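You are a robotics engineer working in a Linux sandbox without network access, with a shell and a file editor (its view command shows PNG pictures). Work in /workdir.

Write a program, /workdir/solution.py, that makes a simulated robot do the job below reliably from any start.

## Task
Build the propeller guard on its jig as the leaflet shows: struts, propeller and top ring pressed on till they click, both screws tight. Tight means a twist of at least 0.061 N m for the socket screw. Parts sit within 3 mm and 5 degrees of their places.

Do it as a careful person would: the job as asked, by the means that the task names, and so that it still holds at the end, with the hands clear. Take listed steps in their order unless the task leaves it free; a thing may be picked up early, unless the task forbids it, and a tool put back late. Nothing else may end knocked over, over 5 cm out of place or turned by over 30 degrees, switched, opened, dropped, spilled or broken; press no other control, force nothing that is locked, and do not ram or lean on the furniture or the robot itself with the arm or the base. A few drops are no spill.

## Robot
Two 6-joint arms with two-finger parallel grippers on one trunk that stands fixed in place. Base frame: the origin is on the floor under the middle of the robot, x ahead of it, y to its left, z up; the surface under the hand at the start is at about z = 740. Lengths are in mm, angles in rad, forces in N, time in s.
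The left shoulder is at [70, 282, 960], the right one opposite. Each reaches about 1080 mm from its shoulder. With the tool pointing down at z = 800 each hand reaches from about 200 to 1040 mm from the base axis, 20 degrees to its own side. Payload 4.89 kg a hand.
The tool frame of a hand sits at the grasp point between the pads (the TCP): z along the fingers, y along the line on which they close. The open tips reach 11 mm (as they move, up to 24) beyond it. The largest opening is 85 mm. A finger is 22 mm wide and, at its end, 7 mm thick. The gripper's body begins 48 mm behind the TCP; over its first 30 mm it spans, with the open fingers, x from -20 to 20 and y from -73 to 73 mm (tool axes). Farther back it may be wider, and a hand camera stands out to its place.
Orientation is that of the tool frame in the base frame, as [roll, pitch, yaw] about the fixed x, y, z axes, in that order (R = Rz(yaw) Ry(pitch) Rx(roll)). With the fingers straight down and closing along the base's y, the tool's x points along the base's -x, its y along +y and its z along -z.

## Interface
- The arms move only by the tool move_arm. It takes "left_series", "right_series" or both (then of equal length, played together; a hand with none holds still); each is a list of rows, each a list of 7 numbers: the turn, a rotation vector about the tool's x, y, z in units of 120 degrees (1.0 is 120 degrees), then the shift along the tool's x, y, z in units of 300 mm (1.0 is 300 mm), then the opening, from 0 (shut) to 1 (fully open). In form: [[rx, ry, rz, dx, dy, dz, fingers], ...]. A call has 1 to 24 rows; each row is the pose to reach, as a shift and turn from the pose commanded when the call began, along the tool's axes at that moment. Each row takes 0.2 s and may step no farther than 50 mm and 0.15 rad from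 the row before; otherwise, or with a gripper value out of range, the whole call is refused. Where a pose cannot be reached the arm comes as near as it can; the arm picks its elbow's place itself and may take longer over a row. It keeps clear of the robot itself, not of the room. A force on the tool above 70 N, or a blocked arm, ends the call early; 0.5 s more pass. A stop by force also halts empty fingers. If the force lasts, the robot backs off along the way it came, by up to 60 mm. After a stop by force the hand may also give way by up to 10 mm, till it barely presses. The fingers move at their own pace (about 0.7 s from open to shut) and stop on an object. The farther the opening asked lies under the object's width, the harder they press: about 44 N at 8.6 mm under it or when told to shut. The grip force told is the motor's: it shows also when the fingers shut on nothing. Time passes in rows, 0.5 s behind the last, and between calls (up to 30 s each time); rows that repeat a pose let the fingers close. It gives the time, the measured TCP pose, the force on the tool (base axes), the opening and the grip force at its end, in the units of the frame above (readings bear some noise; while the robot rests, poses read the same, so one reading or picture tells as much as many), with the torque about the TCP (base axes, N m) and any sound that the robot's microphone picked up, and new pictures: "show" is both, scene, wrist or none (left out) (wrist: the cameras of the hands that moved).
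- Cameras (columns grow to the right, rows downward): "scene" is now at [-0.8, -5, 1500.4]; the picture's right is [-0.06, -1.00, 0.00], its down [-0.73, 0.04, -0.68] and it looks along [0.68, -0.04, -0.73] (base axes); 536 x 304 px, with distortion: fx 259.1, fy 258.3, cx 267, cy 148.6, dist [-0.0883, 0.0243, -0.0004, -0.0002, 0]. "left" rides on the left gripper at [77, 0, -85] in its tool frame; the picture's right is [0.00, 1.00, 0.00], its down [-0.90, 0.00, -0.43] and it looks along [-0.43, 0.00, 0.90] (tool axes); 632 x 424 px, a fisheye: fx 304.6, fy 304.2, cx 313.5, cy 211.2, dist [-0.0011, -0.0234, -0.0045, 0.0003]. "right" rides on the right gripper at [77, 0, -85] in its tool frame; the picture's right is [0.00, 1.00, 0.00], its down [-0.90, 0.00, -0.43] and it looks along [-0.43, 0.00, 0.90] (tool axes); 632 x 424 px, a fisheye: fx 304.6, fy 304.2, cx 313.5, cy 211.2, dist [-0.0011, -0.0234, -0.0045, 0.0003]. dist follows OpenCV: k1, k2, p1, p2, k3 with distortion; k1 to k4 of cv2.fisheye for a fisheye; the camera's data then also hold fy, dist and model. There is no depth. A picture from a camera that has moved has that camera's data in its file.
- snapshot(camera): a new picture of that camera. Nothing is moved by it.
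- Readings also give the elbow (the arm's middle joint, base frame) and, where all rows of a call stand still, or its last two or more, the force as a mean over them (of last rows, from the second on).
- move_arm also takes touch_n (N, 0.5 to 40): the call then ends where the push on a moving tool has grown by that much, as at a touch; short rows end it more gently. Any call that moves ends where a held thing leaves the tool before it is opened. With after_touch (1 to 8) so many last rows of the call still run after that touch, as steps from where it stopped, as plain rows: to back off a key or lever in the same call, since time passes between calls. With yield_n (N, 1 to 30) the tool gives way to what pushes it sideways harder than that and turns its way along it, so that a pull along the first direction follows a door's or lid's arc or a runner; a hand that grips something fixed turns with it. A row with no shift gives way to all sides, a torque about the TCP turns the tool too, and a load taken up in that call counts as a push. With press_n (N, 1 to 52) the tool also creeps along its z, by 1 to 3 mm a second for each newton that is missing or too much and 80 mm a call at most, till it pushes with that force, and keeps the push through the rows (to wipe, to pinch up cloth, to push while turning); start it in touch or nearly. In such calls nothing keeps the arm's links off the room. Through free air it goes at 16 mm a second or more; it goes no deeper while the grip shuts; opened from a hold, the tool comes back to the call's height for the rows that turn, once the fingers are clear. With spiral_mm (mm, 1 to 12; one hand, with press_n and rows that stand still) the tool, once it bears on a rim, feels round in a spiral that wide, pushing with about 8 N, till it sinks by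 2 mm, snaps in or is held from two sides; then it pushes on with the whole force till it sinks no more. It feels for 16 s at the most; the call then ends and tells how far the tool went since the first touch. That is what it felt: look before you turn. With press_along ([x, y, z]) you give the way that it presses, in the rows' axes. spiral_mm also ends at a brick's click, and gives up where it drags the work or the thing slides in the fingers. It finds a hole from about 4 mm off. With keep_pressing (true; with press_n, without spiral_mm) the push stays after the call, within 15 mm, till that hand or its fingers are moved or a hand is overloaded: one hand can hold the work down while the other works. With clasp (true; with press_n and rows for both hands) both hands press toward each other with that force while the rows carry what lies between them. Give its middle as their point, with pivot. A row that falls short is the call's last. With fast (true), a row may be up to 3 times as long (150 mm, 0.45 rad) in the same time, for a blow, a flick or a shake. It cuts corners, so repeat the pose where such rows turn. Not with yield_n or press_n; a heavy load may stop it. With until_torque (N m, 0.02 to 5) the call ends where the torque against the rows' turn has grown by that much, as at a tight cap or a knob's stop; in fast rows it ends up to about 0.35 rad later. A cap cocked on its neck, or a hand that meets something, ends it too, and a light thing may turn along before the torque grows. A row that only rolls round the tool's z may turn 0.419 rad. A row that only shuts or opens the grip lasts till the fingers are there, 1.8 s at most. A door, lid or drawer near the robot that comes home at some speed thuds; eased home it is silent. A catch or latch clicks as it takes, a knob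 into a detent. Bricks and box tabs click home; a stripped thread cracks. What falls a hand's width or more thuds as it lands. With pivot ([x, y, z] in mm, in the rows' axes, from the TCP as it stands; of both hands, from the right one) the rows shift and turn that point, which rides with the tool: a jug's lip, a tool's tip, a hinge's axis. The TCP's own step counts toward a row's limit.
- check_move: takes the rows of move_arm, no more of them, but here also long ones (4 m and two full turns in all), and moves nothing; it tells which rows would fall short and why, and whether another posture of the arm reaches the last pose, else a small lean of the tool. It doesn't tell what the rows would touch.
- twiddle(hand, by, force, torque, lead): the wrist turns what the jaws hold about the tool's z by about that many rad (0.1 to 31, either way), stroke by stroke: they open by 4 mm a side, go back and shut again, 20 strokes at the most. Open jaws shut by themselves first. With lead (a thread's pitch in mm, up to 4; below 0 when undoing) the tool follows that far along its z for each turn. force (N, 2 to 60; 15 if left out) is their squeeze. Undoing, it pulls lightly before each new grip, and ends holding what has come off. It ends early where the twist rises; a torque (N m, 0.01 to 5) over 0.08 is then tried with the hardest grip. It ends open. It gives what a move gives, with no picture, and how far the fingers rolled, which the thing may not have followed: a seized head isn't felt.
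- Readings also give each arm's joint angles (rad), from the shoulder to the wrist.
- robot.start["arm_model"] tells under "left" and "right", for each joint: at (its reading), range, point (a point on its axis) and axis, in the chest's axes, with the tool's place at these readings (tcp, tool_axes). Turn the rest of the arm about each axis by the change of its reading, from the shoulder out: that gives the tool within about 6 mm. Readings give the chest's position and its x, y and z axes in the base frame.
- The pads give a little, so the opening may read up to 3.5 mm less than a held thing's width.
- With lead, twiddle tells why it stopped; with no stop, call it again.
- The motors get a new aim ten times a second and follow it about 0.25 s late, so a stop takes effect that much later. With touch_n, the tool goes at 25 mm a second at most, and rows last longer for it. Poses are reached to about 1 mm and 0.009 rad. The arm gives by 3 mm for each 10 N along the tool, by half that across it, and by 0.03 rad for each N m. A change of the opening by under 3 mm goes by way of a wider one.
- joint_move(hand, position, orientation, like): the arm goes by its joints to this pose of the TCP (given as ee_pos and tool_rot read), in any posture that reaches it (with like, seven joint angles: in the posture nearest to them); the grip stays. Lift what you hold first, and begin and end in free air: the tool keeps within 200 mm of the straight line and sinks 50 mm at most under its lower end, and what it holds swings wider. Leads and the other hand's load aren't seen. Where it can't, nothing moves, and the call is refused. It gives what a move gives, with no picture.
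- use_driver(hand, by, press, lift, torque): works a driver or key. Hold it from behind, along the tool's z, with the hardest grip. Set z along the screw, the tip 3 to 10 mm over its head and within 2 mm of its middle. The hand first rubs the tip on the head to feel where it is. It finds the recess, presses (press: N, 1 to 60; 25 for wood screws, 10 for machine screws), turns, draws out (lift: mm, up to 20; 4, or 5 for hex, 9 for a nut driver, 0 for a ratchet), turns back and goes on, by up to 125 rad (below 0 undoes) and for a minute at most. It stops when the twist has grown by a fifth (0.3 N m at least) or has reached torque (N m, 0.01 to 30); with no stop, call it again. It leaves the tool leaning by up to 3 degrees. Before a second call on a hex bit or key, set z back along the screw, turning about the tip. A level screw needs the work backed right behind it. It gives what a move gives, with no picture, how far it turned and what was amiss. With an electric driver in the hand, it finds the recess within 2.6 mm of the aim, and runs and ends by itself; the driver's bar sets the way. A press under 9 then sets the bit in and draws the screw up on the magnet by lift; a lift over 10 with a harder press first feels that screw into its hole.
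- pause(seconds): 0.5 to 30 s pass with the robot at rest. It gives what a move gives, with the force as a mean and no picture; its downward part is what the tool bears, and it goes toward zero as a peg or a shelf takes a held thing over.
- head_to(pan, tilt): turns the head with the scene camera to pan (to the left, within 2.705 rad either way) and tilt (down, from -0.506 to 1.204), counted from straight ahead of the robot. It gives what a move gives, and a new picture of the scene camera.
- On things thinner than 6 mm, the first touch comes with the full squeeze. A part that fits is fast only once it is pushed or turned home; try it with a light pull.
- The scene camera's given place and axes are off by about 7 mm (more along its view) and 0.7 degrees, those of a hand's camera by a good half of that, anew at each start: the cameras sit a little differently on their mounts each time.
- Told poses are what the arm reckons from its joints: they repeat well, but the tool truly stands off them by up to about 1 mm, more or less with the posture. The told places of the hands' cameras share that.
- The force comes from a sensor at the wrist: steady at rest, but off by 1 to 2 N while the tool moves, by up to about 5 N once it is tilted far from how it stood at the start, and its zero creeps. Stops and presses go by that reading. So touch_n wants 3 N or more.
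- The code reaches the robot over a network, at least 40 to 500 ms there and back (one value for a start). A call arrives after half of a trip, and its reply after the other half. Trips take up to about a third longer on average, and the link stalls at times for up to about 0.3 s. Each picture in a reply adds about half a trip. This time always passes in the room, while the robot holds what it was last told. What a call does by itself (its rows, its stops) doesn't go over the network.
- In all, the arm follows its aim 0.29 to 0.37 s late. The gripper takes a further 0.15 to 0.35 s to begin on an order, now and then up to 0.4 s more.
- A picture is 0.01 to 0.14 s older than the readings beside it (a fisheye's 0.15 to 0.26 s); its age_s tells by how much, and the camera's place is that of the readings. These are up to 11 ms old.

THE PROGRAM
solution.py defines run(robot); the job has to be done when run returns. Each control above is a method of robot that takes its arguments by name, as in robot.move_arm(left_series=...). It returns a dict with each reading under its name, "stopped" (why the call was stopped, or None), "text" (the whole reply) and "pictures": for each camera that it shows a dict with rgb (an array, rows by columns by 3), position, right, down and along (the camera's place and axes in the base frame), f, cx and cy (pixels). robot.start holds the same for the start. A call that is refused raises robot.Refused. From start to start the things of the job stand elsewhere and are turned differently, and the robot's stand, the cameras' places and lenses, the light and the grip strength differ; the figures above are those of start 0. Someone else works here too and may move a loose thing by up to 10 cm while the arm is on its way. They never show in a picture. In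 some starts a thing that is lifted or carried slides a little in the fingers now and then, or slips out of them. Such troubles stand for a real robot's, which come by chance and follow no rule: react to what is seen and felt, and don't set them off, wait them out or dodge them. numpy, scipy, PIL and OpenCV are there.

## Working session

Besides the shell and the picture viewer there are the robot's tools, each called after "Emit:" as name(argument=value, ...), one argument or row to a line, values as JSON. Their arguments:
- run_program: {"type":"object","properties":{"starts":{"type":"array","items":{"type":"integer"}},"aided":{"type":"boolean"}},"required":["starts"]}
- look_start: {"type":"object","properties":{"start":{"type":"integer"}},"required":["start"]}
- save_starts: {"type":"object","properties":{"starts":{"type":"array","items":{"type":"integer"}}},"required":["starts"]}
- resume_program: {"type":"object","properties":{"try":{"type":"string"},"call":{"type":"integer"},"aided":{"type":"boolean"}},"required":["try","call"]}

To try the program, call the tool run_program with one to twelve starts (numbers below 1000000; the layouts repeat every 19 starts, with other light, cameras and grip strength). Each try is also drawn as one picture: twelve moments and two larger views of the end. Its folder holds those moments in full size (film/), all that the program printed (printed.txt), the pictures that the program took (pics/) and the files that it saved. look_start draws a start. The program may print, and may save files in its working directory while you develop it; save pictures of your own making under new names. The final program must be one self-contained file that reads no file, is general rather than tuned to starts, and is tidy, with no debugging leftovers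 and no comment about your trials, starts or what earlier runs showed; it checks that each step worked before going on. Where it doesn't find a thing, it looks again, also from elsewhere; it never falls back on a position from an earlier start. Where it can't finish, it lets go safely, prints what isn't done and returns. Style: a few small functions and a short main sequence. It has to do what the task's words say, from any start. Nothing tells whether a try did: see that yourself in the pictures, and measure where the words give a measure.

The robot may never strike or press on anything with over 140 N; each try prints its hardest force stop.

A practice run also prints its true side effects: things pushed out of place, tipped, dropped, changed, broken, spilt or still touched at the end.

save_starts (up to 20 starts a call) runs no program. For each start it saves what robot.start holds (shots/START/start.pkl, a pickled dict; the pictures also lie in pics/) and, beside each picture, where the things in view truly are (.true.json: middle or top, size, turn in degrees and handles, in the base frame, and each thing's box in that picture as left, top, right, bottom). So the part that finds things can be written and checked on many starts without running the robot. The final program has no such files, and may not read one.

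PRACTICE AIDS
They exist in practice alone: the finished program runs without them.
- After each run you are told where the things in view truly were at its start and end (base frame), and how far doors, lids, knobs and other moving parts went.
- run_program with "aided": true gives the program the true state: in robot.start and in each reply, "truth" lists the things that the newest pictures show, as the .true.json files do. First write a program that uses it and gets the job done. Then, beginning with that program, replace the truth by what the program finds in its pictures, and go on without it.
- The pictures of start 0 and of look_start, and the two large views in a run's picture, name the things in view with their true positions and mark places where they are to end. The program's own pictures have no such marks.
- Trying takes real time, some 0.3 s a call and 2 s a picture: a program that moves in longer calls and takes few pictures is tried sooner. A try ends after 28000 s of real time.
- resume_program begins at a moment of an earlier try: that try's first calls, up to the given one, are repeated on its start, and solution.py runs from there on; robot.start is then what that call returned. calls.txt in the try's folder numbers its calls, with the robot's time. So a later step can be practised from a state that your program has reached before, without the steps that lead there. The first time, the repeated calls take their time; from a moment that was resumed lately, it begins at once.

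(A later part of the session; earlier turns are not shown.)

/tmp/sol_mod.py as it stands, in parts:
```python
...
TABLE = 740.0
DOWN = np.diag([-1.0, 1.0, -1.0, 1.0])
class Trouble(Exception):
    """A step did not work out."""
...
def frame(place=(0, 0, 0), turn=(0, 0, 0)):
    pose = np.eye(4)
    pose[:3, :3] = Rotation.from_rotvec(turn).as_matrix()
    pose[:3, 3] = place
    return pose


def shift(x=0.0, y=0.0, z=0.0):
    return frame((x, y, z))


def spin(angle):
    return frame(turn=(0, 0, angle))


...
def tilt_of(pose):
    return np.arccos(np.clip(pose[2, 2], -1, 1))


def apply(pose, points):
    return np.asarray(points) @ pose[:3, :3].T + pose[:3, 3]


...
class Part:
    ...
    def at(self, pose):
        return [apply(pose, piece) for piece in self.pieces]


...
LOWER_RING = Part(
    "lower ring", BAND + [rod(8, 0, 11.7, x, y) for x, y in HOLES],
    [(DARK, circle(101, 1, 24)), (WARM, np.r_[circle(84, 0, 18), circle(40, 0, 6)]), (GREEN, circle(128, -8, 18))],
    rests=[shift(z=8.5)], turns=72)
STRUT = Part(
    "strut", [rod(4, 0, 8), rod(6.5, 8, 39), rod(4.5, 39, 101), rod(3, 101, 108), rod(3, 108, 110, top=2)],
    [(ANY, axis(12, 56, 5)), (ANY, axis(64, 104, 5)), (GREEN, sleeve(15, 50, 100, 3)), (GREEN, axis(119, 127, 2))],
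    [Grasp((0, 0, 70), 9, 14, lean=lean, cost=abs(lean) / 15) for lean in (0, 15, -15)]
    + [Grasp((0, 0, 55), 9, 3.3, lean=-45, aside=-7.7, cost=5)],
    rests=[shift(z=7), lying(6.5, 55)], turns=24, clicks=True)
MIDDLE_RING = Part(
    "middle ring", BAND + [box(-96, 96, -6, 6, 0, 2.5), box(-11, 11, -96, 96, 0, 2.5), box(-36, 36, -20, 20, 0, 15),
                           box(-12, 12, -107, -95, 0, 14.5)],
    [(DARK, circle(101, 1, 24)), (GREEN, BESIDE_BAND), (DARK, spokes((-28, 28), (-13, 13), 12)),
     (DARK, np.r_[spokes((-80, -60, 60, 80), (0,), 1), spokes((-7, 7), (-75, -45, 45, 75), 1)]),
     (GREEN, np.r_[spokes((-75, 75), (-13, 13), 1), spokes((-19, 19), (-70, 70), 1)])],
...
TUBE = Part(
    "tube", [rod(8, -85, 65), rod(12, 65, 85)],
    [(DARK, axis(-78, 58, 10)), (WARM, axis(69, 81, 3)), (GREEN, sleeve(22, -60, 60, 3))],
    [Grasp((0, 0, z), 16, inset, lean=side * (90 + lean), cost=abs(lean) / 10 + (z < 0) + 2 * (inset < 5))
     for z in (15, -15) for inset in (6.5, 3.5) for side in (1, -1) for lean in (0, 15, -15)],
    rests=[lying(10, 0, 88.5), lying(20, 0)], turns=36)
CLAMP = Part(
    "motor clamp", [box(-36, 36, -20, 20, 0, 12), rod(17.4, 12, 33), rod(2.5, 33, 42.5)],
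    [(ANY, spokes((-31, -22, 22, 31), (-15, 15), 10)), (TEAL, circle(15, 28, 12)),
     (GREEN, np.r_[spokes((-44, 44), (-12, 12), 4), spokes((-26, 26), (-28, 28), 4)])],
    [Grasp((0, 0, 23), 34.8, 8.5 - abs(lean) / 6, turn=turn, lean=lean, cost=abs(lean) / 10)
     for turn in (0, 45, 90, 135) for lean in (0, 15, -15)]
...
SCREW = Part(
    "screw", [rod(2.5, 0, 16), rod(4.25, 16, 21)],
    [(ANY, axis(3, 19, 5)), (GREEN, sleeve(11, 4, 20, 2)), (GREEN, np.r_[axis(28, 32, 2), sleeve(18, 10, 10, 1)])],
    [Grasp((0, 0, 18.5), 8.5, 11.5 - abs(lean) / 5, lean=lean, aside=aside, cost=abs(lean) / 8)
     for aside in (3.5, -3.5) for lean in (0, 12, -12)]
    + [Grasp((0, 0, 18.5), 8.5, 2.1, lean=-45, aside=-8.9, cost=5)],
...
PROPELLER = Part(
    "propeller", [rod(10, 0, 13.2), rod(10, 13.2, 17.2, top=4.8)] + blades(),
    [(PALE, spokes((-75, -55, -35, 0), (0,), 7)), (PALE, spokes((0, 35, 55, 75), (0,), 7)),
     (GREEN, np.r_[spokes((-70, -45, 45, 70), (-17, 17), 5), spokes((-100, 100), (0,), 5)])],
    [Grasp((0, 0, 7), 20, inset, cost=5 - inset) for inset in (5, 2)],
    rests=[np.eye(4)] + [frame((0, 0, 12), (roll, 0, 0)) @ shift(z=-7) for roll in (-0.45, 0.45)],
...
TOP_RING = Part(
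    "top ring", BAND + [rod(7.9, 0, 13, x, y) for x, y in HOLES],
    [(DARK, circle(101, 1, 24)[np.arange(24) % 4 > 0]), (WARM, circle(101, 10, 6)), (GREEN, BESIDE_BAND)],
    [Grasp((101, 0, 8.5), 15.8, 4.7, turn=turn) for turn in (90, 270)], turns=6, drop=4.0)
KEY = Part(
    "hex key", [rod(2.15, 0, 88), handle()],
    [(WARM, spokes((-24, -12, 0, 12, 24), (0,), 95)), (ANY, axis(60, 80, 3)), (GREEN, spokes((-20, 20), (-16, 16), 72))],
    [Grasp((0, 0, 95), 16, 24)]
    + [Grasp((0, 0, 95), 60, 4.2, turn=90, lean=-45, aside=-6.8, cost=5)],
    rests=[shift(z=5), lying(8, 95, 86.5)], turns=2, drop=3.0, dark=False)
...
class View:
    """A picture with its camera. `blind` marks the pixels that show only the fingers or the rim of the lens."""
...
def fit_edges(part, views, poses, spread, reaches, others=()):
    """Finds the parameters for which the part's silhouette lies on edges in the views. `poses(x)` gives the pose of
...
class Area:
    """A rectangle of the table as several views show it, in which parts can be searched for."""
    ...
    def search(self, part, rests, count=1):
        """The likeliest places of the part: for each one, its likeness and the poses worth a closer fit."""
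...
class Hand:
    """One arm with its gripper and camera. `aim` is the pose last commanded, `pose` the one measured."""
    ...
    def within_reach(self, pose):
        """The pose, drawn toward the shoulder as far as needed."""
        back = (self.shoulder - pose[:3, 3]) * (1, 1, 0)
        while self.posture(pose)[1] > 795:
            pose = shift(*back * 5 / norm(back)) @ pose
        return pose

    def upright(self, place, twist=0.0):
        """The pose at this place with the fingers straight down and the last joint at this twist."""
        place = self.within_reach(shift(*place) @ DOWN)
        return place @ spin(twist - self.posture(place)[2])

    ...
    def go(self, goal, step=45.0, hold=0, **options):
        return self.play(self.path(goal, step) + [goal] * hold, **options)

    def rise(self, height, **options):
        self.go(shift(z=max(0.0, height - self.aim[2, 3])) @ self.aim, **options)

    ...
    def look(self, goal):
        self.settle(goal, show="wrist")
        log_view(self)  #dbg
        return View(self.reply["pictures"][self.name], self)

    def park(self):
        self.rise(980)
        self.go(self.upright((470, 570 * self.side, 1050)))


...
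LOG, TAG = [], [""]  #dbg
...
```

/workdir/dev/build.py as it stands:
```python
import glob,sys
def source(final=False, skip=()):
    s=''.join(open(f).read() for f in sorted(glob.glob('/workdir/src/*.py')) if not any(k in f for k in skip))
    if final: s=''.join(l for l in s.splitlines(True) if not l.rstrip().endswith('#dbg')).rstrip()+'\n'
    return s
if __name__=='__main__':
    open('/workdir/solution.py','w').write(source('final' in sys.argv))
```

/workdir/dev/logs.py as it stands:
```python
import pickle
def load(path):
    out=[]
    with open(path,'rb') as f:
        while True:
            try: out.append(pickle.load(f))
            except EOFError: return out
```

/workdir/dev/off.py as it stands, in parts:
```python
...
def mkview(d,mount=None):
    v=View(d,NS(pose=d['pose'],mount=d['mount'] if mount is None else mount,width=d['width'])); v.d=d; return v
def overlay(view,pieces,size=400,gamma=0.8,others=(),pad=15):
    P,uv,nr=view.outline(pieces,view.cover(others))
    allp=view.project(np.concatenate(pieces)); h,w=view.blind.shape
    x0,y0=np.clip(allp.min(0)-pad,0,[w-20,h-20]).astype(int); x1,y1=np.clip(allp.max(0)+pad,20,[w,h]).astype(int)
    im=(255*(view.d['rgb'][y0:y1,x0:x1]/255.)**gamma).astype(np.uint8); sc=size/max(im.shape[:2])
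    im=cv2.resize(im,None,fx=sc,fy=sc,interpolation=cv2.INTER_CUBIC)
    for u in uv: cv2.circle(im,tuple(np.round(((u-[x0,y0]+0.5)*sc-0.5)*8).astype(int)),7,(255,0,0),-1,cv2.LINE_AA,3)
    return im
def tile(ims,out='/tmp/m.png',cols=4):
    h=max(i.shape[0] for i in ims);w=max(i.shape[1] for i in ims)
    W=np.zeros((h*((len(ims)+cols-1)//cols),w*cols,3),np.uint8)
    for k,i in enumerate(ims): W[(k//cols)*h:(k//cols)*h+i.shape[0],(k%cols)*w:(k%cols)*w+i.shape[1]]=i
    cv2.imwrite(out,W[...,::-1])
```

View /tmp/m.png

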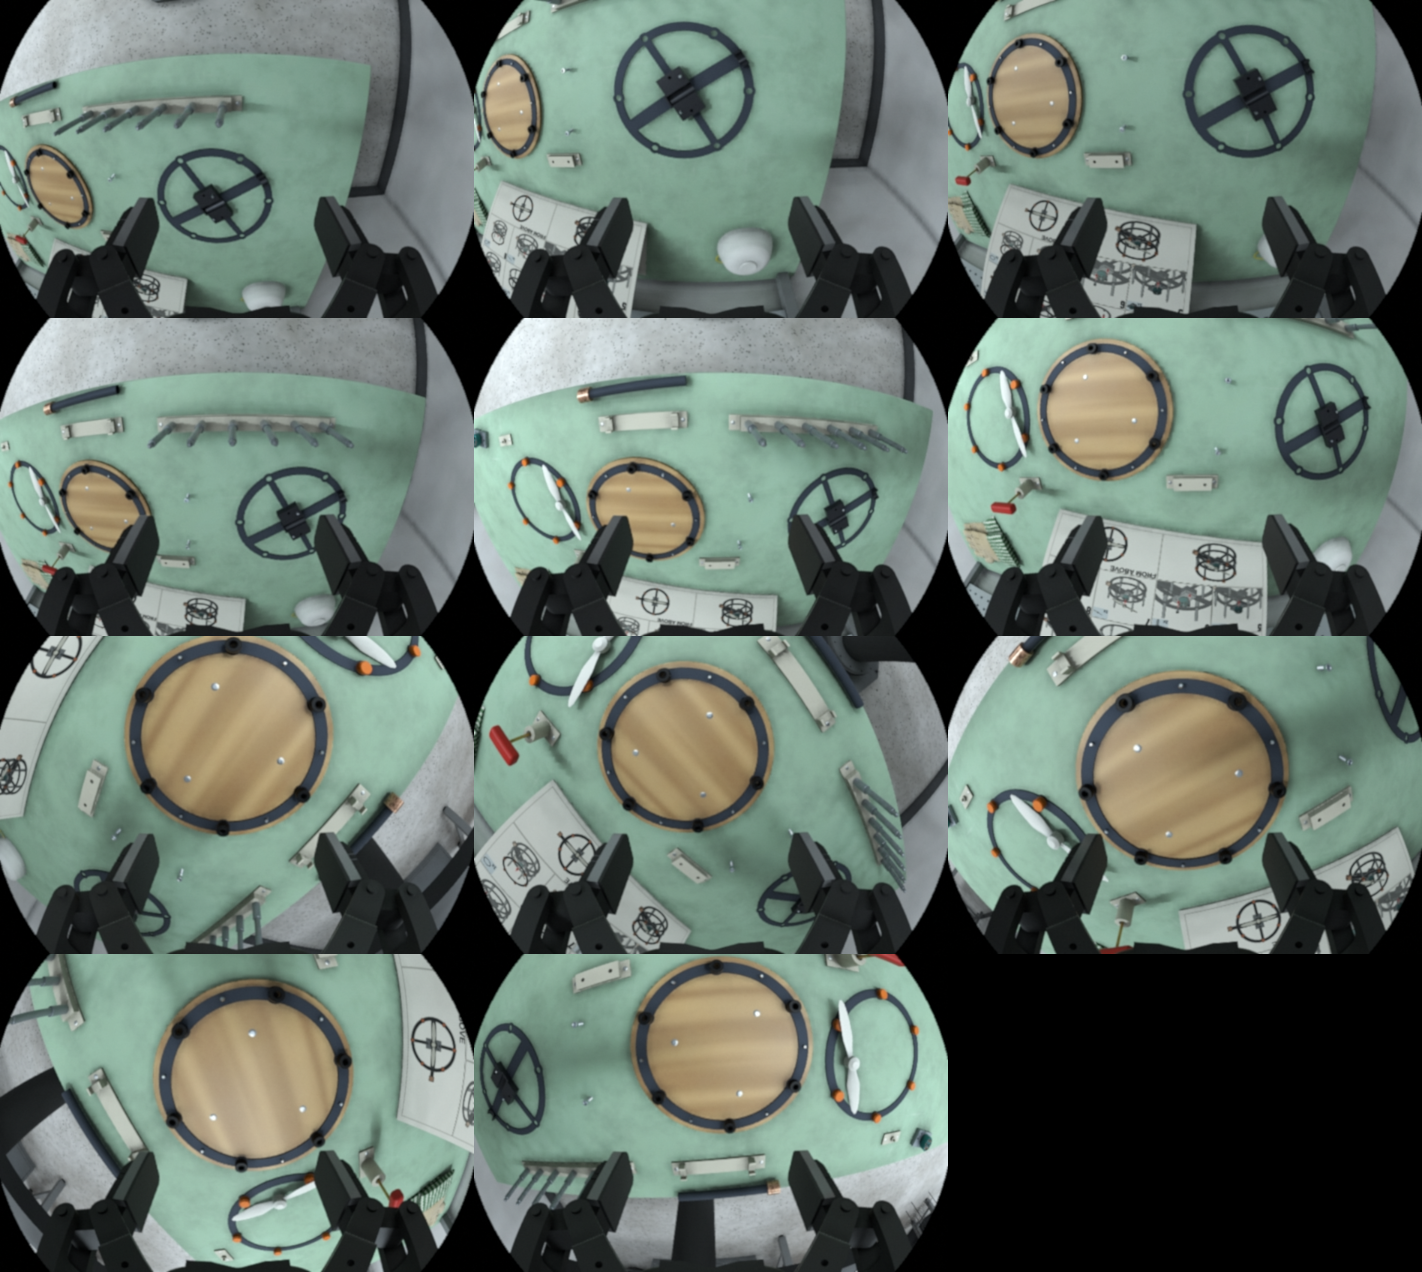

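```bash
cd /workdir && cat > dev/t2.py <<'E'
from off import *
import time
L=load('/workdir/runs/018_start16/log.pkl')
def calibrate(views, mount, guess):
    low, high = guess[:2]-200, guess[:2]+200
    score, poses = next(Area(views, low, high, 4).search(LOWER_RING, LOWER_RING.rests))
    print(score, poses[0][:3,3])
    ring=poses[0]
    def poses(x): return ring@shift(x[0],x[1])@spin(x[2]), [v.tool@mount@frame(x[3:6],x[6:]) for v in views]
    x,sh=fit_edges(LOWER_RING,views,poses,np.array([10,10,.05,8,8,8,.01,.01,.01]),(14,10,7,5,3,2))
    print(x[:3],x[3:6],x[6:]*1000,np.array(sh), poses(x)[0][:3,3])
    return mount@frame(x[3:6],x[6:]),poses(x)[0]
views=[]
for side in ('left','right'):
    t=time.time()
    vs=[mkview(d) for d in L if d['side']==side and d['tag']=='cal']
    print(time.time()-t)
    m,ring=calibrate(vs,vs[0].d['mount'],np.array([763+20,-150-20.]))
    print(time.time()-t)
    views+=[mkview(d,m) for d in L if d['side']==side]
tr={}
for d in L:
    for t in d['truth']: tr[(t['name'],tuple(t['centre']))]=t
for k,t in tr.items(): print(k,t['yaw'],t['tilt'])
c=ring[:2,3]
A=Area(views,c-(270,560),c+(230,560))
for part in (STRUT,MIDDLE_RING,TUBE,CLAMP,SCREW,PROPELLER,TOP_RING,KEY):
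    t=time.time()
    for s,ps in A.search(part,part.rests,{STRUT:8,SCREW:5}.get(part,3)):
        print(part.name,'%.2f'%s,[(apply(p,part.middle).round().tolist(),round(np.degrees(np.arctan2(p[1,0],p[0,0])))) for p in ps])
    print('  t',time.time()-t)
E
cd dev && python t2.py
```

```text
0.2048327922821045
0.9883915 [ 763.  -150.   748.5]
[0.42 0.49 0.  ] [0.34 1.98 4.53] [ 6.18 -1.85  5.05] [0.97 0.98 0.98 0.96 0.97] [ 763.42 -149.51  748.5 ]
0.649146556854248
0.19588851928710938
0.9994216 [ 763.  -150.   748.5]
[ 0.18  0.16 -0.  ] [ 0.26 -0.5   2.24] [-9.74 -0.03 -3.63] [0.98 0.99 0.98 0.99 0.99] [ 763.18 -149.84  748.5 ]
0.6518115997314453
('spoked middle ring', (775.0, 234.0, 751.0)) 121.0 0
('carbon arm tube', (533.0, -142.0, 750.0)) -88.0 2
('motor clamp', (572.0, -587.0, 761.0)) -16.0 0
('guard strut', (593.0, 258.0, 802.0)) -90.0 0
('guard strut', (593.0, 213.0, 802.0)) -90.0 0
('guard strut', (593.0, 168.0, 802.0)) -90.0 0
('guard strut', (593.0, 123.0, 802.0)) -90.0 0
('guard strut', (593.0, 78.0, 802.0)) -90.0 0
('guard strut', (593.0, 33.0, 802.0)) -90.0 0
('socket screw', (719.0, 44.0, 750.0)) 61.0 0
('white propeller', (740.0, -328.0, 754.0)) -164.0 5
('top guard ring', (746.0, -396.0, 747.0)) -87.0 0
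('socket screw', (826.0, 33.0, 750.0)) 27.0 0
('dust mask', (1098.0, 350.0, 772.0)) -90.0 0
('lower guard ring', (763.0, -150.0, 754.0)) -90.0 0
('leaflet', (1078.0, -76.0, 873.0)) -102.0 0
('red hex key', (885.0, -322.0, 797.0)) -90.0 1
('work gloves', (1084.0, -612.0, 753.0)) -82.0 0
strut 0.90 [([593.0, 256.0, 802.0], 0), ([583.0, 242.0, 746.0], 180)]
strut 0.89 [([729.0, -298.0, 746.0], 98)]
strut 0.89 [([861.0, 268.0, 746.0], 21)]
strut 0.89 [([847.0, 292.0, 746.0], 36)]
strut 0.88 [([869.0, 232.0, 746.0], 0)]
strut 0.88 [([829.0, -440.0, 746.0], 154)]
strut 0.88 [([837.0, -416.0, 746.0], -15)]
strut 0.88 [([819.0, -330.0, 746.0], 36)]
  t 5.21034574508667
middle ring 0.95 [([775.0, 238.0, 748.0], 31)]
middle ring 0.56 [([797.0, 226.0, 748.0], 44)]
middle ring 0.56 [([835.0, 178.0, 748.0], 54)]
  t 1.2367844581604004
tube 0.77 [([539.0, -144.0, 750.0], 3), ([539.0, -142.0, 760.0], 3)]
tube 0.74 [([817.0, -460.0, 750.0], 153), ([819.0, -456.0, 760.0], 160)]
tube 0.74 [([839.0, -418.0, 750.0], -30)]
  t 2.2434139251708984
motor clamp 0.84 [([573.0, -586.0, 761.0], 72)]
motor clamp 0.55 [([584.0, -601.0, 758.0], 165)]
motor clamp 0.51 [([595.0, -570.0, 761.0], 0), ([580.0, -563.0, 758.0], -98)]
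  t 0.4864506721496582
screw 0.95 [([827.0, 32.0, 750.0], 0), ([829.0, 38.0, 744.0], -24)]
screw 0.94 [([719.0, 44.0, 750.0], 0), ([719.0, 48.0, 744.0], 0)]
screw 0.83 [([623.0, 252.0, 750.0], 0), ([623.0, 250.0, 744.0], 144)]
screw 0.81 [([787.0, 332.0, 750.0], 0), ([787.0, 336.0, 744.0], -120)]
screw 0.81 [([753.0, 330.0, 750.0], 0), ([759.0, 330.0, 744.0], 72)]
  t 0.3035299777984619
propeller 0.89 [([737.0, -332.0, 749.0], 16), ([737.0, -331.0, 753.0], 13), ([735.0, -331.0, 753.0], 13)]
propeller 0.88 [([587.0, -122.0, 749.0], 90), ([584.0, -122.0, 753.0], 90), ([590.0, -142.0, 753.0], 90)]
propeller 0.87 [([763.0, -326.0, 749.0], 16), ([763.0, -323.0, 753.0], 16), ([767.0, -324.0, 753.0], 19)]
  t 0.3161935806274414
top ring 0.93 [([745.0, -394.0, 746.0], 0)]
top ring 0.43 [([767.0, -140.0, 746.0], 30)]
top ring 0.43 [([755.0, -202.0, 746.0], 52)]
  t 0.09542393684387207
hex key 0.88 [([885.0, -320.0, 796.0], 112)]
hex key 0.80 [([961.0, -582.0, 796.0], 19)]
hex key 0.74 [([833.0, -354.0, 745.0], 24)]
  t 0.684441089630127
```

```bash
cd /workdir && cat > src/f_bench.py <<'E'


# ---------------------------------------------------------------- the bench and what lies on it

def find_jig(robot):
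    """Rough place of the jig, from the head camera."""
    for pan in (0.0, 0.3, -0.3):
        view = View(robot.head_to(pan=pan, tilt=0.82)["pictures"]["scene"])
        score, poses = next(Area([view], (400, -450), (1000, 450), 4).search(LOWER_RING, LOWER_RING.rests))
        if score > 0.5:
            return poses[0]
    raise Trouble("the jig is nowhere to be seen")


def calibrate(hand, rough):
    """Looks at the lower ring from all sides, to find both the ring and the true mount of the hand's camera."""
    views = [hand.look(hand.upright((*rough[:2, 3], TABLE + height), twist))
             for twist, height in ((-2.7, 170), (-1.4, 200), (0, 150), (1.4, 170), (2.7, 200))]
    ring = next(Area(views, rough[:2, 3] - 200, rough[:2, 3] + 200, 4).search(LOWER_RING, LOWER_RING.rests))[1][0]

    def poses(x):
        return ring @ shift(*x[:2]) @ spin(x[2]), [view.tool @ hand.mount @ frame(x[3:6], x[6:]) for view in views]

    x, shares = fit_edges(LOWER_RING, views, poses, np.repeat((10, 0.1, 8, 0.01), (2, 1, 3, 3)), (14, 10, 7, 5, 3, 2))
    print("calibrate", hand.name, poses(x)[0][:3, 3], x[2:], np.array(shares))  #dbg
    if min(shares) < 0.7:
        raise Trouble("the lower ring does not show clearly")
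    hand.mount = hand.mount @ frame(x[3:6], x[6:])
    return poses(x)[0], views
E
cat > src/z_main.py <<'E'


def run(robot):
    hands=[Hand(robot,'left'),Hand(robot,'right')]
    for h in hands: h.park()
    jig=find_jig(robot)
    for h in hands:
        TAG[0]='cal'
        h.go(h.upright((*jig[:2,3],1000),-2.7))
        jig,views=calibrate(h,jig)
        h.rise(1000)
        x,y=jig[:2,3]
        TAG[0]='survey'
        for dx,dy in ((30,130),(-170,130),(-170,280),(30,280),(30,430),(-170,430)):
            T=h.within_reach(shift(x+dx,y+dy*h.side,1000)@DOWN); h.look(T)
        h.park()
E
python dev/build.py && python -c "import solution"
```

```text
(no output)
```

Emit:
run_program(
  starts=[20],
  aided=true,
)

```text
start 20: the program ran to its end; ended at 105 s after 37 calls; force stops 0; side effects: none; picture: runs/020_start20/film.png
truly, at the start (base frame, mm): spoked middle ring middle [719.0, 375.0, 751.0], turned 72.0 degrees; carbon arm tube middle [537.0, 70.0, 760.0], turned -90.0 degrees; motor clamp middle [532.0, -90.0, 761.0], turned 148.0 degrees; guard strut middle [543.0, 458.0, 802.0], turned -90.0 degrees; guard strut middle [543.0, 412.0, 802.0], turned -90.0 degrees; guard strut middle [543.0, 367.0, 802.0], turned -90.0 degrees; guard strut middle [543.0, 322.0, 802.0], turned -90.0 degrees; guard strut middle [543.0, 277.0, 802.0], turned -90.0 degrees; guard strut middle [543.0, 232.0, 802.0], turned -90.0 degrees; socket screw middle [756.0, 183.0, 750.0], turned 48.0 degrees; white propeller middle [576.0, -294.0, 748.0], turned 74.0 degrees; top guard ring middle [708.0, -313.0, 747.0], turned -116.0 degrees; lower guard ring middle [713.0, 50.0, 754.0], turned -90.0 degrees; red hex key middle [835.0, -122.0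, 797.0], turned -90.0 degrees
truly, at the end (base frame, mm): spoked middle ring middle [719.0, 375.0, 751.0], turned 72.0 degrees; carbon arm tube middle [537.0, 70.0, 760.0], turned -90.0 degrees; motor clamp middle [532.0, -90.0, 761.0], turned 148.0 degrees; guard strut middle [543.0, 458.0, 802.0], turned -90.0 degrees; guard strut middle [543.0, 412.0, 802.0], turned -90.0 degrees; guard strut middle [543.0, 367.0, 802.0], turned -90.0 degrees; guard strut middle [543.0, 322.0, 802.0], turned -90.0 degrees; guard strut middle [543.0, 277.0, 802.0], turned -90.0 degrees; guard strut middle [543.0, 232.0, 802.0], turned -90.0 degrees; socket screw middle [756.0, 183.0, 750.0], turned 48.0 degrees; white propeller middle [576.0, -294.0, 748.0], turned 74.0 degrees; top guard ring middle [708.0, -313.0, 747.0], turned -116.0 degrees
calibrate left [713.03  50.07 748.5 ] [-0.    0.63 -0.11 -7.13 -0.    0.    0.  ] [0.97 0.98 0.98 0.97 0.99]
calibrate right [712.77  50.03 748.5 ] [-0.   -0.25  0.05  4.18  0.    0.01  0.  ] [0.98 0.98 0.98 0.97 0.98]
```

Emit:
run_program(
  starts=[19,24,36,21,27,31,34],
  aided=true,
)

```text
start 19: the program ran to its end; ended at 93 s after 37 calls; force stops 0; side effects: none; picture: runs/021_start19/film.png
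truly, at the start (base frame, mm): spoked middle ring middle [789.0, 328.0, 751.0], turned -94.0 degrees; carbon arm tube middle [587.0, 20.0, 760.0], turned -90.0 degrees; motor clamp middle [585.0, -216.0, 761.0], turned -101.0 degrees; guard strut middle [593.0, 408.0, 802.0], turned -90.0 degrees; guard strut middle [593.0, 362.0, 802.0], turned -90.0 degrees; guard strut middle [593.0, 317.0, 802.0], turned -90.0 degrees; guard strut middle [593.0, 272.0, 802.0], turned -90.0 degrees; guard strut middle [593.0, 227.0, 802.0], turned -90.0 degrees; guard strut middle [593.0, 182.0, 802.0], turned -90.0 degrees; socket screw middle [825.0, -149.0, 750.0], turned -173.0 degrees; socket screw middle [777.0, 171.0, 750.0], turned 120.0 degrees; white propeller middle [850.0, -388.0, 755.0], turned 113.0 degrees; top guard ring middle [790.0, -344.0, 747.0], turned -81.0 degrees; lower guard ring middle [763.0, 0.0, 754.0], turned -90.0 degrees; red hex key middle [885.0, -172.0, 797.0], turned -90.0 degrees
truly, at the end (base frame, mm): spoked middle ring middle [789.0, 328.0, 751.0], turned -94.0 degrees; carbon arm tube middle [587.0, 20.0, 760.0], turned -90.0 degrees; motor clamp middle [585.0, -216.0, 761.0], turned -101.0 degrees; guard strut middle [593.0, 408.0, 802.0], turned -90.0 degrees; guard strut middle [593.0, 362.0, 802.0], turned -90.0 degrees; guard strut middle [593.0, 317.0, 802.0], turned -90.0 degrees; guard strut middle [593.0, 272.0, 802.0], turned -90.0 degrees; guard strut middle [593.0, 227.0, 802.0], turned -90.0 degrees; guard strut middle [593.0, 182.0, 802.0], turned -90.0 degrees; socket screw middle [825.0, -149.0, 750.0], turned -173.0 degrees; socket screw middle [777.0, 171.0, 750.0], turned 120.0 degrees; white propeller middle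 [850.0, -388.0, 755.0], turned 113.0 degrees; top guard ring middle [790.0, -344.0, 747.0], turned -81.0 degrees
calibrate left [762.5   0.1 748.5] [-0.01  1.    2.21 -2.69 -0.01 -0.    0.  ] [0.93 0.94 1.   0.96 0.98]
calibrate right [763.    -0.29 748.5 ] [-0.   -0.61 -2.28 -1.39 -0.01 -0.   -0.  ] [0.99 0.99 0.98 0.99 0.98]

start 24: the program ran to its end; ended at 103 s after 37 calls; force stops 0; side effects: none; picture: runs/021_start24/film.png
truly, at the start (base frame, mm): spoked middle ring middle [733.0, 140.0, 751.0], turned -90.0 degrees; carbon arm tube middle [567.0, -112.0, 750.0], turned -90.0 degrees; motor clamp middle [581.0, -247.0, 761.0], turned -66.0 degrees; guard strut middle [593.0, 308.0, 802.0], turned -90.0 degrees; guard strut middle [593.0, 262.0, 802.0], turned -90.0 degrees; guard strut middle [593.0, 217.0, 802.0], turned -90.0 degrees; guard strut middle [593.0, 172.0, 802.0], turned -90.0 degrees; guard strut middle [593.0, 127.0, 802.0], turned -90.0 degrees; guard strut middle [593.0, 82.0, 802.0], turned -90.0 degrees; socket screw middle [877.0, 157.0, 750.0], turned -149.0 degrees; socket screw middle [546.0, 23.0, 750.0], turned -18.0 degrees; white propeller middle [675.0, -380.0, 754.0], turned 81.0 degrees; top guard ring middle [743.0, -440.0, 747.0], turned -90.0 degrees; lower guard ring middle [763.0, -100.0, 754.0], turned -90.0 degrees; red hex key middle [885.0, -272.0, 797.0], turned -90.0 degrees
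truly, at the end (base frame, mm): spoked middle ring middle [733.0, 140.0, 751.0], turned -90.0 degrees; carbon arm tube middle [567.0, -112.0, 750.0], turned -90.0 degrees; motor clamp middle [581.0, -247.0, 761.0], turned -66.0 degrees; guard strut middle [593.0, 308.0, 802.0], turned -90.0 degrees; guard strut middle [593.0, 262.0, 802.0], turned -90.0 degrees; guard strut middle [593.0, 217.0, 802.0], turned -90.0 degrees; guard strut middle [593.0, 172.0, 802.0], turned -90.0 degrees; guard strut middle [593.0, 127.0, 802.0], turned -90.0 degrees; guard strut middle [593.0, 82.0, 802.0], turned -90.0 degrees; socket screw middle [546.0, 23.0, 750.0], turned -18.0 degrees; white propeller middle [675.0, -380.0, 754.0], turned 81.0 degrees; top guard ring middle [743.0, -440.0, 747.0], turned -90.0 degrees
calibrate left [762.76 -99.83 748.5 ] [ -0.01   1.22   0.97 -10.26  -0.01   0.     0.  ] [0.99 0.98 0.99 0.96 0.98]
calibrate right [ 762.82 -100.26  748.5 ] [-0.   -6.71 -0.28  5.09 -0.01  0.01  0.  ] [0.97 0.98 0.98 0.99 0.97]

start 36: the program ran to its end; ended at 101 s after 37 calls; force stops 0; side effects: none; picture: runs/021_start36/film.png
truly, at the start (base frame, mm): spoked middle ring middle [772.0, 295.0, 751.0], turned 4.0 degrees; carbon arm tube middle [706.0, 108.0, 750.0], turned -11.0 degrees; motor clamp middle [536.0, -284.0, 761.0], turned 144.0 degrees; guard strut middle [543.0, 308.0, 802.0], turned -90.0 degrees; guard strut middle [543.0, 263.0, 802.0], turned -90.0 degrees; guard strut middle [543.0, 218.0, 802.0], turned -90.0 degrees; guard strut middle [543.0, 173.0, 802.0], turned -90.0 degrees; guard strut middle [543.0, 128.0, 802.0], turned -90.0 degrees; guard strut middle [543.0, 83.0, 802.0], turned -90.0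 degrees; socket screw middle [751.0, 61.0, 750.0], turned 8.0 degrees; white propeller middle [704.0, -483.0, 753.0], turned 58.0 degrees; top guard ring middle [730.0, -453.0, 747.0], turned -95.0 degrees; red hex key middle [835.0, -272.0, 797.0], turned -90.0 degrees; lower guard ring middle [713.0, -100.0, 754.0], turned -90.0 degrees; leaflet middle [998.0, -146.0, 873.0], turned -95.0 degrees
truly, at the end (base frame, mm): spoked middle ring middle [772.0, 295.0, 751.0], turned 4.0 degrees; carbon arm tube middle [706.0, 108.0, 750.0], turned -11.0 degrees; motor clamp middle [536.0, -284.0, 761.0], turned 144.0 degrees; guard strut middle [543.0, 308.0, 802.0], turned -90.0 degrees; guard strut middle [543.0, 263.0, 802.0], turned -90.0 degrees; guard strut middle [543.0, 218.0, 802.0], turned -90.0 degrees; guard strut middle [543.0, 173.0, 802.0], turned -90.0 degrees; guard strut middle [543.0, 128.0, 802.0], turned -90.0 degrees; guard strut middle [543.0, 83.0, 802.0], turned -90.0 degrees; socket screw middle [751.0, 61.0, 750.0], turned 8.0 degrees; white propeller middle [704.0, -483.0, 753.0], turned 58.0 degrees; top guard ring middle [730.0, -453.0, 747.0], turned -95.0 degrees
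calibrate left [712.92 -99.9  748.5 ] [-0.   -0.66  3.75  0.71 -0.    0.01  0.  ] [0.98 0.97 0.97 0.98 0.96]
calibrate right [712.48 -99.98 748.5 ] [-0.01 -0.05  0.28 -4.13 -0.01 -0.   -0.  ] [0.99 0.97 0.98 0.98 0.98]

start 21: the program ran to its end; ended at 105 s after 37 calls; force stops 0; side effects: none; picture: runs/021_start21/film.png
truly, at the start (base frame, mm): spoked middle ring middle [623.0, 216.0, 751.0], turned 77.0 degrees; carbon arm tube middle [438.0, -130.0, 760.0], turned -90.0 degrees; motor clamp middle [573.0, -344.0, 761.0], turned -99.0 degrees; guard strut middle [443.0, 258.0, 802.0], turned -90.0 degrees; guard strut middle [443.0, 213.0, 802.0], turned -90.0 degrees; guard strut middle [443.0, 168.0, 802.0], turned -90.0 degrees; guard strut middle [443.0, 123.0, 802.0], turned -90.0 degrees; guard strut middle [443.0, 78.0, 802.0], turned -90.0 degrees; guard strut middle [443.0, 33.0, 802.0], turned -90.0 degrees; socket screw middle [671.0, -286.0, 750.0], turned -57.0 degrees; socket screw middle [521.0, 12.0, 750.0], turned -16.0 degrees; white propeller middle [386.0, -328.0, 748.0], turned -85.0 degrees; top guard ring middle [641.0, -538.0, 747.0], turned -177.0 degrees; red hex key middle [735.0, -322.0, 797.0], turned -90.0 degrees; leaflet middle [890.0, -156.0, 873.0], turned -92.0 degrees; lower guard ring middle [613.0, -150.0, 754.0], turned -90.0 degrees
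truly, at the end (base frame, mm): spoked middle ring middle [623.0, 216.0, 751.0], turned 77.0 degrees; carbon arm tube middle [438.0, -130.0, 760.0], turned -90.0 degrees; motor clamp middle [573.0, -344.0, 761.0], turned -99.0 degrees; guard strut middle [443.0, 258.0, 802.0], turned -90.0 degrees; guard strut middle [443.0, 213.0, 802.0], turned -90.0 degrees; guard strut middle [443.0, 168.0, 802.0], turned -90.0 degrees; guard strut middle [443.0, 123.0, 802.0], turned -90.0 degrees; guard strut middle [443.0, 78.0, 802.0], turned -90.0 degrees; guard strut middle [443.0, 33.0, 802.0], turned -90.0 degrees; socket screw middle [671.0, -286.0, 750.0], turned -57.0 degrees; socket screw middle [521.0, 12.0, 750.0], turned -16.0 degrees; white propeller middle [386.0, -328.0, 748.0], turned -85.0 degrees; top guard ring middle [641.0, -538.0, 747.0], turned -177.0 degrees; red hex key middle [735.0, -322.0, 797.0], turned -90.0 degrees
calibrate left [ 613.36 -149.91  748.5 ] [ 0.01 -2.85 -0.81  6.77 -0.01  0.   -0.  ] [0.98 0.97 0.98 0.98 0.99]
calibrate right [ 613.15 -149.87  748.5 ] [-0.    2.37  0.87 -3.57  0.    0.01  0.  ] [0.99 0.99 0.99 0.98 0.97]

start 27: the program ran to its end; ended at 97 s after 38 calls; force stops 0; side effects: none; picture: runs/021_start27/film.png
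truly, at the start (base frame, mm): spoked middle ring middle [785.0, 368.0, 751.0], turned 104.0 degrees; carbon arm tube middle [662.0, -171.0, 750.0], turned -176.0 degrees; motor clamp middle [549.0, -265.0, 761.0], turned -8.0 degrees; guard strut middle [593.0, 408.0, 802.0], turned -90.0 degrees; guard strut middle [593.0, 362.0, 802.0], turned -90.0 degrees; guard strut middle [593.0, 317.0, 802.0], turned -90.0 degrees; guard strut middle [593.0, 272.0, 802.0], turned -90.0 degrees; guard strut middle [593.0, 227.0, 802.0], turned -90.0 degrees; guard strut middle [593.0, 182.0, 802.0], turned -90.0 degrees; socket screw middle [770.0, 209.0, 750.0], turned 164.0 degrees; socket screw middle [771.0, -157.0, 750.0], turned -108.0 degrees; white propeller middle [804.0, -335.0, 749.0], turned -41.0 degrees; top guard ring middle [723.0, -313.0, 747.0], turned -90.0 degrees; lower guard ring middle [763.0, 0.0, 754.0], turned -90.0 degrees; red hex key middle [885.0, -172.0, 797.0], turned -90.0 degrees
truly, at the end (base frame, mm): spoked middle ring middle [785.0, 368.0, 751.0], turned 104.0 degrees; carbon arm tube middle [662.0, -171.0, 750.0], turned -176.0 degrees; motor clamp middle [549.0, -265.0, 761.0], turned -8.0 degrees; guard strut middle [593.0, 408.0, 802.0], turned -90.0 degrees; guard strut middle [593.0, 362.0, 802.0], turned -90.0 degrees; guard strut middle [593.0, 317.0, 802.0], turned -90.0 degrees; guard strut middle [593.0, 272.0, 802.0], turned -90.0 degrees; guard strut middle [593.0, 227.0, 802.0], turned -90.0 degrees; guard strut middle [593.0, 182.0, 802.0], turned -90.0 degrees; socket screw middle [770.0, 209.0, 750.0], turned 164.0 degrees; socket screw middle [771.0, -157.0, 750.0], turned -108.0 degrees; white propeller middle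 [804.0, -335.0, 749.0], turned -41.0 degrees; top guard ring middle [723.0, -313.0, 747.0], turned -90.0 degrees
calibrate left [763.17  -0.03 748.5 ] [-0.   -0.36 -1.69 -1.83  0.01  0.   -0.  ] [0.97 0.97 0.98 0.97 0.97]
calibrate right [763.16  -0.17 748.5 ] [ 0.    0.39 -2.04  3.61 -0.   -0.   -0.  ] [0.98 0.98 0.97 0.98 0.97]

start 31: the program crashed; ended at 31 s after 11 calls; force stops 0; side effects: none; picture: runs/021_start31/film.png
truly, at the start (base frame, mm): spoked middle ring middle [829.0, 393.0, 751.0], turned -102.0 degrees; carbon arm tube middle [587.0, 70.0, 760.0], turned -90.0 degrees; motor clamp middle [583.0, -97.0, 761.0], turned 90.0 degrees; guard strut middle [593.0, 458.0, 802.0], turned -90.0 degrees; guard strut middle [593.0, 412.0, 802.0], turned -90.0 degrees; guard strut middle [593.0, 367.0, 802.0], turned -90.0 degrees; guard strut middle [593.0, 322.0, 802.0], turned -90.0 degrees; guard strut middle [593.0, 277.0, 802.0], turned -90.0 degrees; guard strut middle [593.0, 232.0, 802.0], turned -90.0 degrees; socket screw middle [780.0, 239.0, 750.0], turned -137.0 degrees; socket screw middle [545.0, 215.0, 750.0], turned 104.0 degrees; white propeller middle [813.0, -317.0, 751.0], turned -26.0 degrees; top guard ring middle [725.0, -274.0, 747.0], turned -73.0 degrees; lower guard ring middle [763.0, 50.0, 754.0], turned -90.0 degrees; red hex key middle [885.0, -122.0, 797.0], turned -90.0 degrees
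truly, at the end (base frame, mm): spoked middle ring middle [829.0, 393.0, 751.0], turned -102.0 degrees; carbon arm tube middle [587.0, 70.0, 760.0], turned -90.0 degrees; motor clamp middle [583.0, -97.0, 761.0], turned 90.0 degrees; guard strut middle [593.0, 458.0, 802.0], turned -90.0 degrees; guard strut middle [593.0, 412.0, 802.0], turned -90.0 degrees; guard strut middle [593.0, 367.0, 802.0], turned -90.0 degrees; guard strut middle [593.0, 322.0, 802.0], turned -90.0 degrees; guard strut middle [593.0, 277.0, 802.0], turned -90.0 degrees; guard strut middle [593.0, 232.0, 802.0], turned -90.0 degrees; socket screw middle [780.0, 239.0, 750.0], turned -137.0 degrees; white propeller middle [813.0, -317.0, 751.0], turned -26.0 degrees; top guard ring middle [725.0, -274.0, 747.0], turned -73.0 degrees; lower guard ring middle [763.0, 50.0, 754.0], turned -90.0 degrees; red hex key middle [885.0, -122.0, 797.0], turned -90.0 degrees; leaflet middle [1065.0, 4.0, 873.0], turned -90.0 degrees
calibrate left [763.18  49.78 748.5 ] [ 0.    2.44  3.91 -6.68  0.    0.01  0.  ] [0.68 0.92 0.96 0.97 0.94]
Traceback (most recent call last):
  File "solution.py", line 577, in run
    jig,views=calibrate(h,jig)
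              ~~~~~~~~~^^^^^^^
  File "solution.py", line 556, in calibrate
    raise Trouble("the lower ring does not show clearly")
<run_path>.Trouble: the lower ring does not show clearly

start 34: the program ran to its end; ended at 97 s after 37 calls; force stops 0; side effects: none; picture: runs/021_start34/film.png
truly, at the start (base frame, mm): spoked middle ring middle [661.0, 158.0, 751.0], turned 92.0 degrees; carbon arm tube middle [460.0, -89.0, 750.0], turned -90.0 degrees; motor clamp middle [475.0, -363.0, 761.0], turned -178.0 degrees; guard strut middle [493.0, 258.0, 802.0], turned -90.0 degrees; guard strut middle [493.0, 212.0, 802.0], turned -90.0 degrees; guard strut middle [493.0, 167.0, 802.0], turned -90.0 degrees; guard strut middle [493.0, 122.0, 802.0], turned -90.0 degrees; guard strut middle [493.0, 77.0, 802.0], turned -90.0 degrees; guard strut middle [493.0, 32.0, 802.0], turned -90.0 degrees; socket screw middle [539.0, -5.0, 750.0], turned -175.0 degrees; white propeller middle [602.0, -411.0, 748.0], turned 47.0 degrees; top guard ring middle [714.0, -505.0, 747.0], turned 0.0 degrees; red hex key middle [785.0, -322.0, 797.0], turned -90.0 degrees; lower guard ring middle [663.0, -150.0, 754.0], turned -90.0 degrees
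truly, at the end (base frame, mm): spoked middle ring middle [661.0, 158.0, 751.0], turned 92.0 degrees; carbon arm tube middle [460.0, -89.0, 750.0], turned -90.0 degrees; motor clamp middle [475.0, -363.0, 761.0], turned -178.0 degrees; guard strut middle [493.0, 258.0, 802.0], turned -90.0 degrees; guard strut middle [493.0, 212.0, 802.0], turned -90.0 degrees; guard strut middle [493.0, 167.0, 802.0], turned -90.0 degrees; guard strut middle [493.0, 122.0, 802.0], turned -90.0 degrees; guard strut middle [493.0, 77.0, 802.0], turned -90.0 degrees; guard strut middle [493.0, 32.0, 802.0], turned -90.0 degrees; socket screw middle [539.0, -5.0, 750.0], turned -175.0 degrees; socket screw middle [732.0, -6.0, 750.0], turned 76.0 degrees; white propeller middle [602.0, -411.0, 748.0], turned 47.0 degrees; top guard ring middle [714.0, -505.0, 747.0], turned 0.0 degrees
calibrate left [ 663.17 -149.56  748.5 ] [ 0.    7.44  0.89  1.05 -0.    0.   -0.  ] [0.99 0.98 0.98 0.99 0.97]
calibrate right [ 663.05 -150.04  748.5 ] [-0.01  0.75  3.11  5.96  0.    0.01  0.01] [0.98 0.98 0.97 0.98 0.98]
```

```bash
cd /workdir && cat > dev/t1.py <<'E'
from off import *
L=load('/workdir/runs/021_start31/log.pkl')
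for d in L: print(d['pose'][:3,3],d['joints'],d['age_s'],d['time'],np.degrees(tilt_of(d['pose']@DOWN)))
vs=[mkview(d) for d in L]
ring=shift(763,50,748.5); mount=L[0]['mount']
def poses(x): return ring@shift(x[0],x[1])@spin(x[2]), [v.tool@mount@frame(x[3:6],x[6:]) for v in vs]
x,sh=fit_edges(LOWER_RING,vs,poses,np.array([10,10,.05,8,8,8,.01,.01,.01]),(14,10,7,5,3,2)); print(x,sh)
tile([overlay(v,LOWER_RING.at(poses(x)[0]),600) for v in vs[:2]],cols=2)
E
cd dev && python t1.py; head -20 ../runs/021_start31/calls.txt | cut -c1-200
```

```text
[796.1  57.5 910.6] [0.293, 0.876, 0.0, 0.899, 1.772, 1.573, 2.698] 0.176 15.9 0.1752093060886078
[796.   57.8 940.3] [0.293, 0.855, 0.0, 0.86, 1.719, 1.573, 1.401] 0.168 19.6 0.2466816667750989
[795.6  57.4 889.9] [0.293, 0.887, 0.0, 0.935, 1.82, 1.569, 0.003] 0.186 23.3 0.09125232892304523
[796.   57.9 910.2] [0.291, 0.873, 0.0, 0.908, 1.778, 1.567, -1.401] 0.161 27.1 0.14648618306912034
[795.8  57.9 940. ] [0.293, 0.857, 0.0, 0.857, 1.714, 1.571, -2.7] 0.173 30.6 0.11951682354429671
[ 0.18 -0.22  0.    2.47  3.92 -6.69  0.    0.01  0.  ] [np.float64(0.6611111111111111), np.float64(0.9135446685878963), np.float64(0.9629629629629629), np.float64(0.9776536312849162), np.float64(0.9358600583090378)]
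1 1.6 s move_arm
2 3.3 s move_arm
3 4.3 s move_arm
4 7.3 s move_arm
5 8.5 s head_to
6 13.1 s move_arm
7 15.9 s move_arm
8 19.6 s move_arm
9 23.3 s move_arm
10 27.1 s move_arm
11 30.6 s move_arm
```

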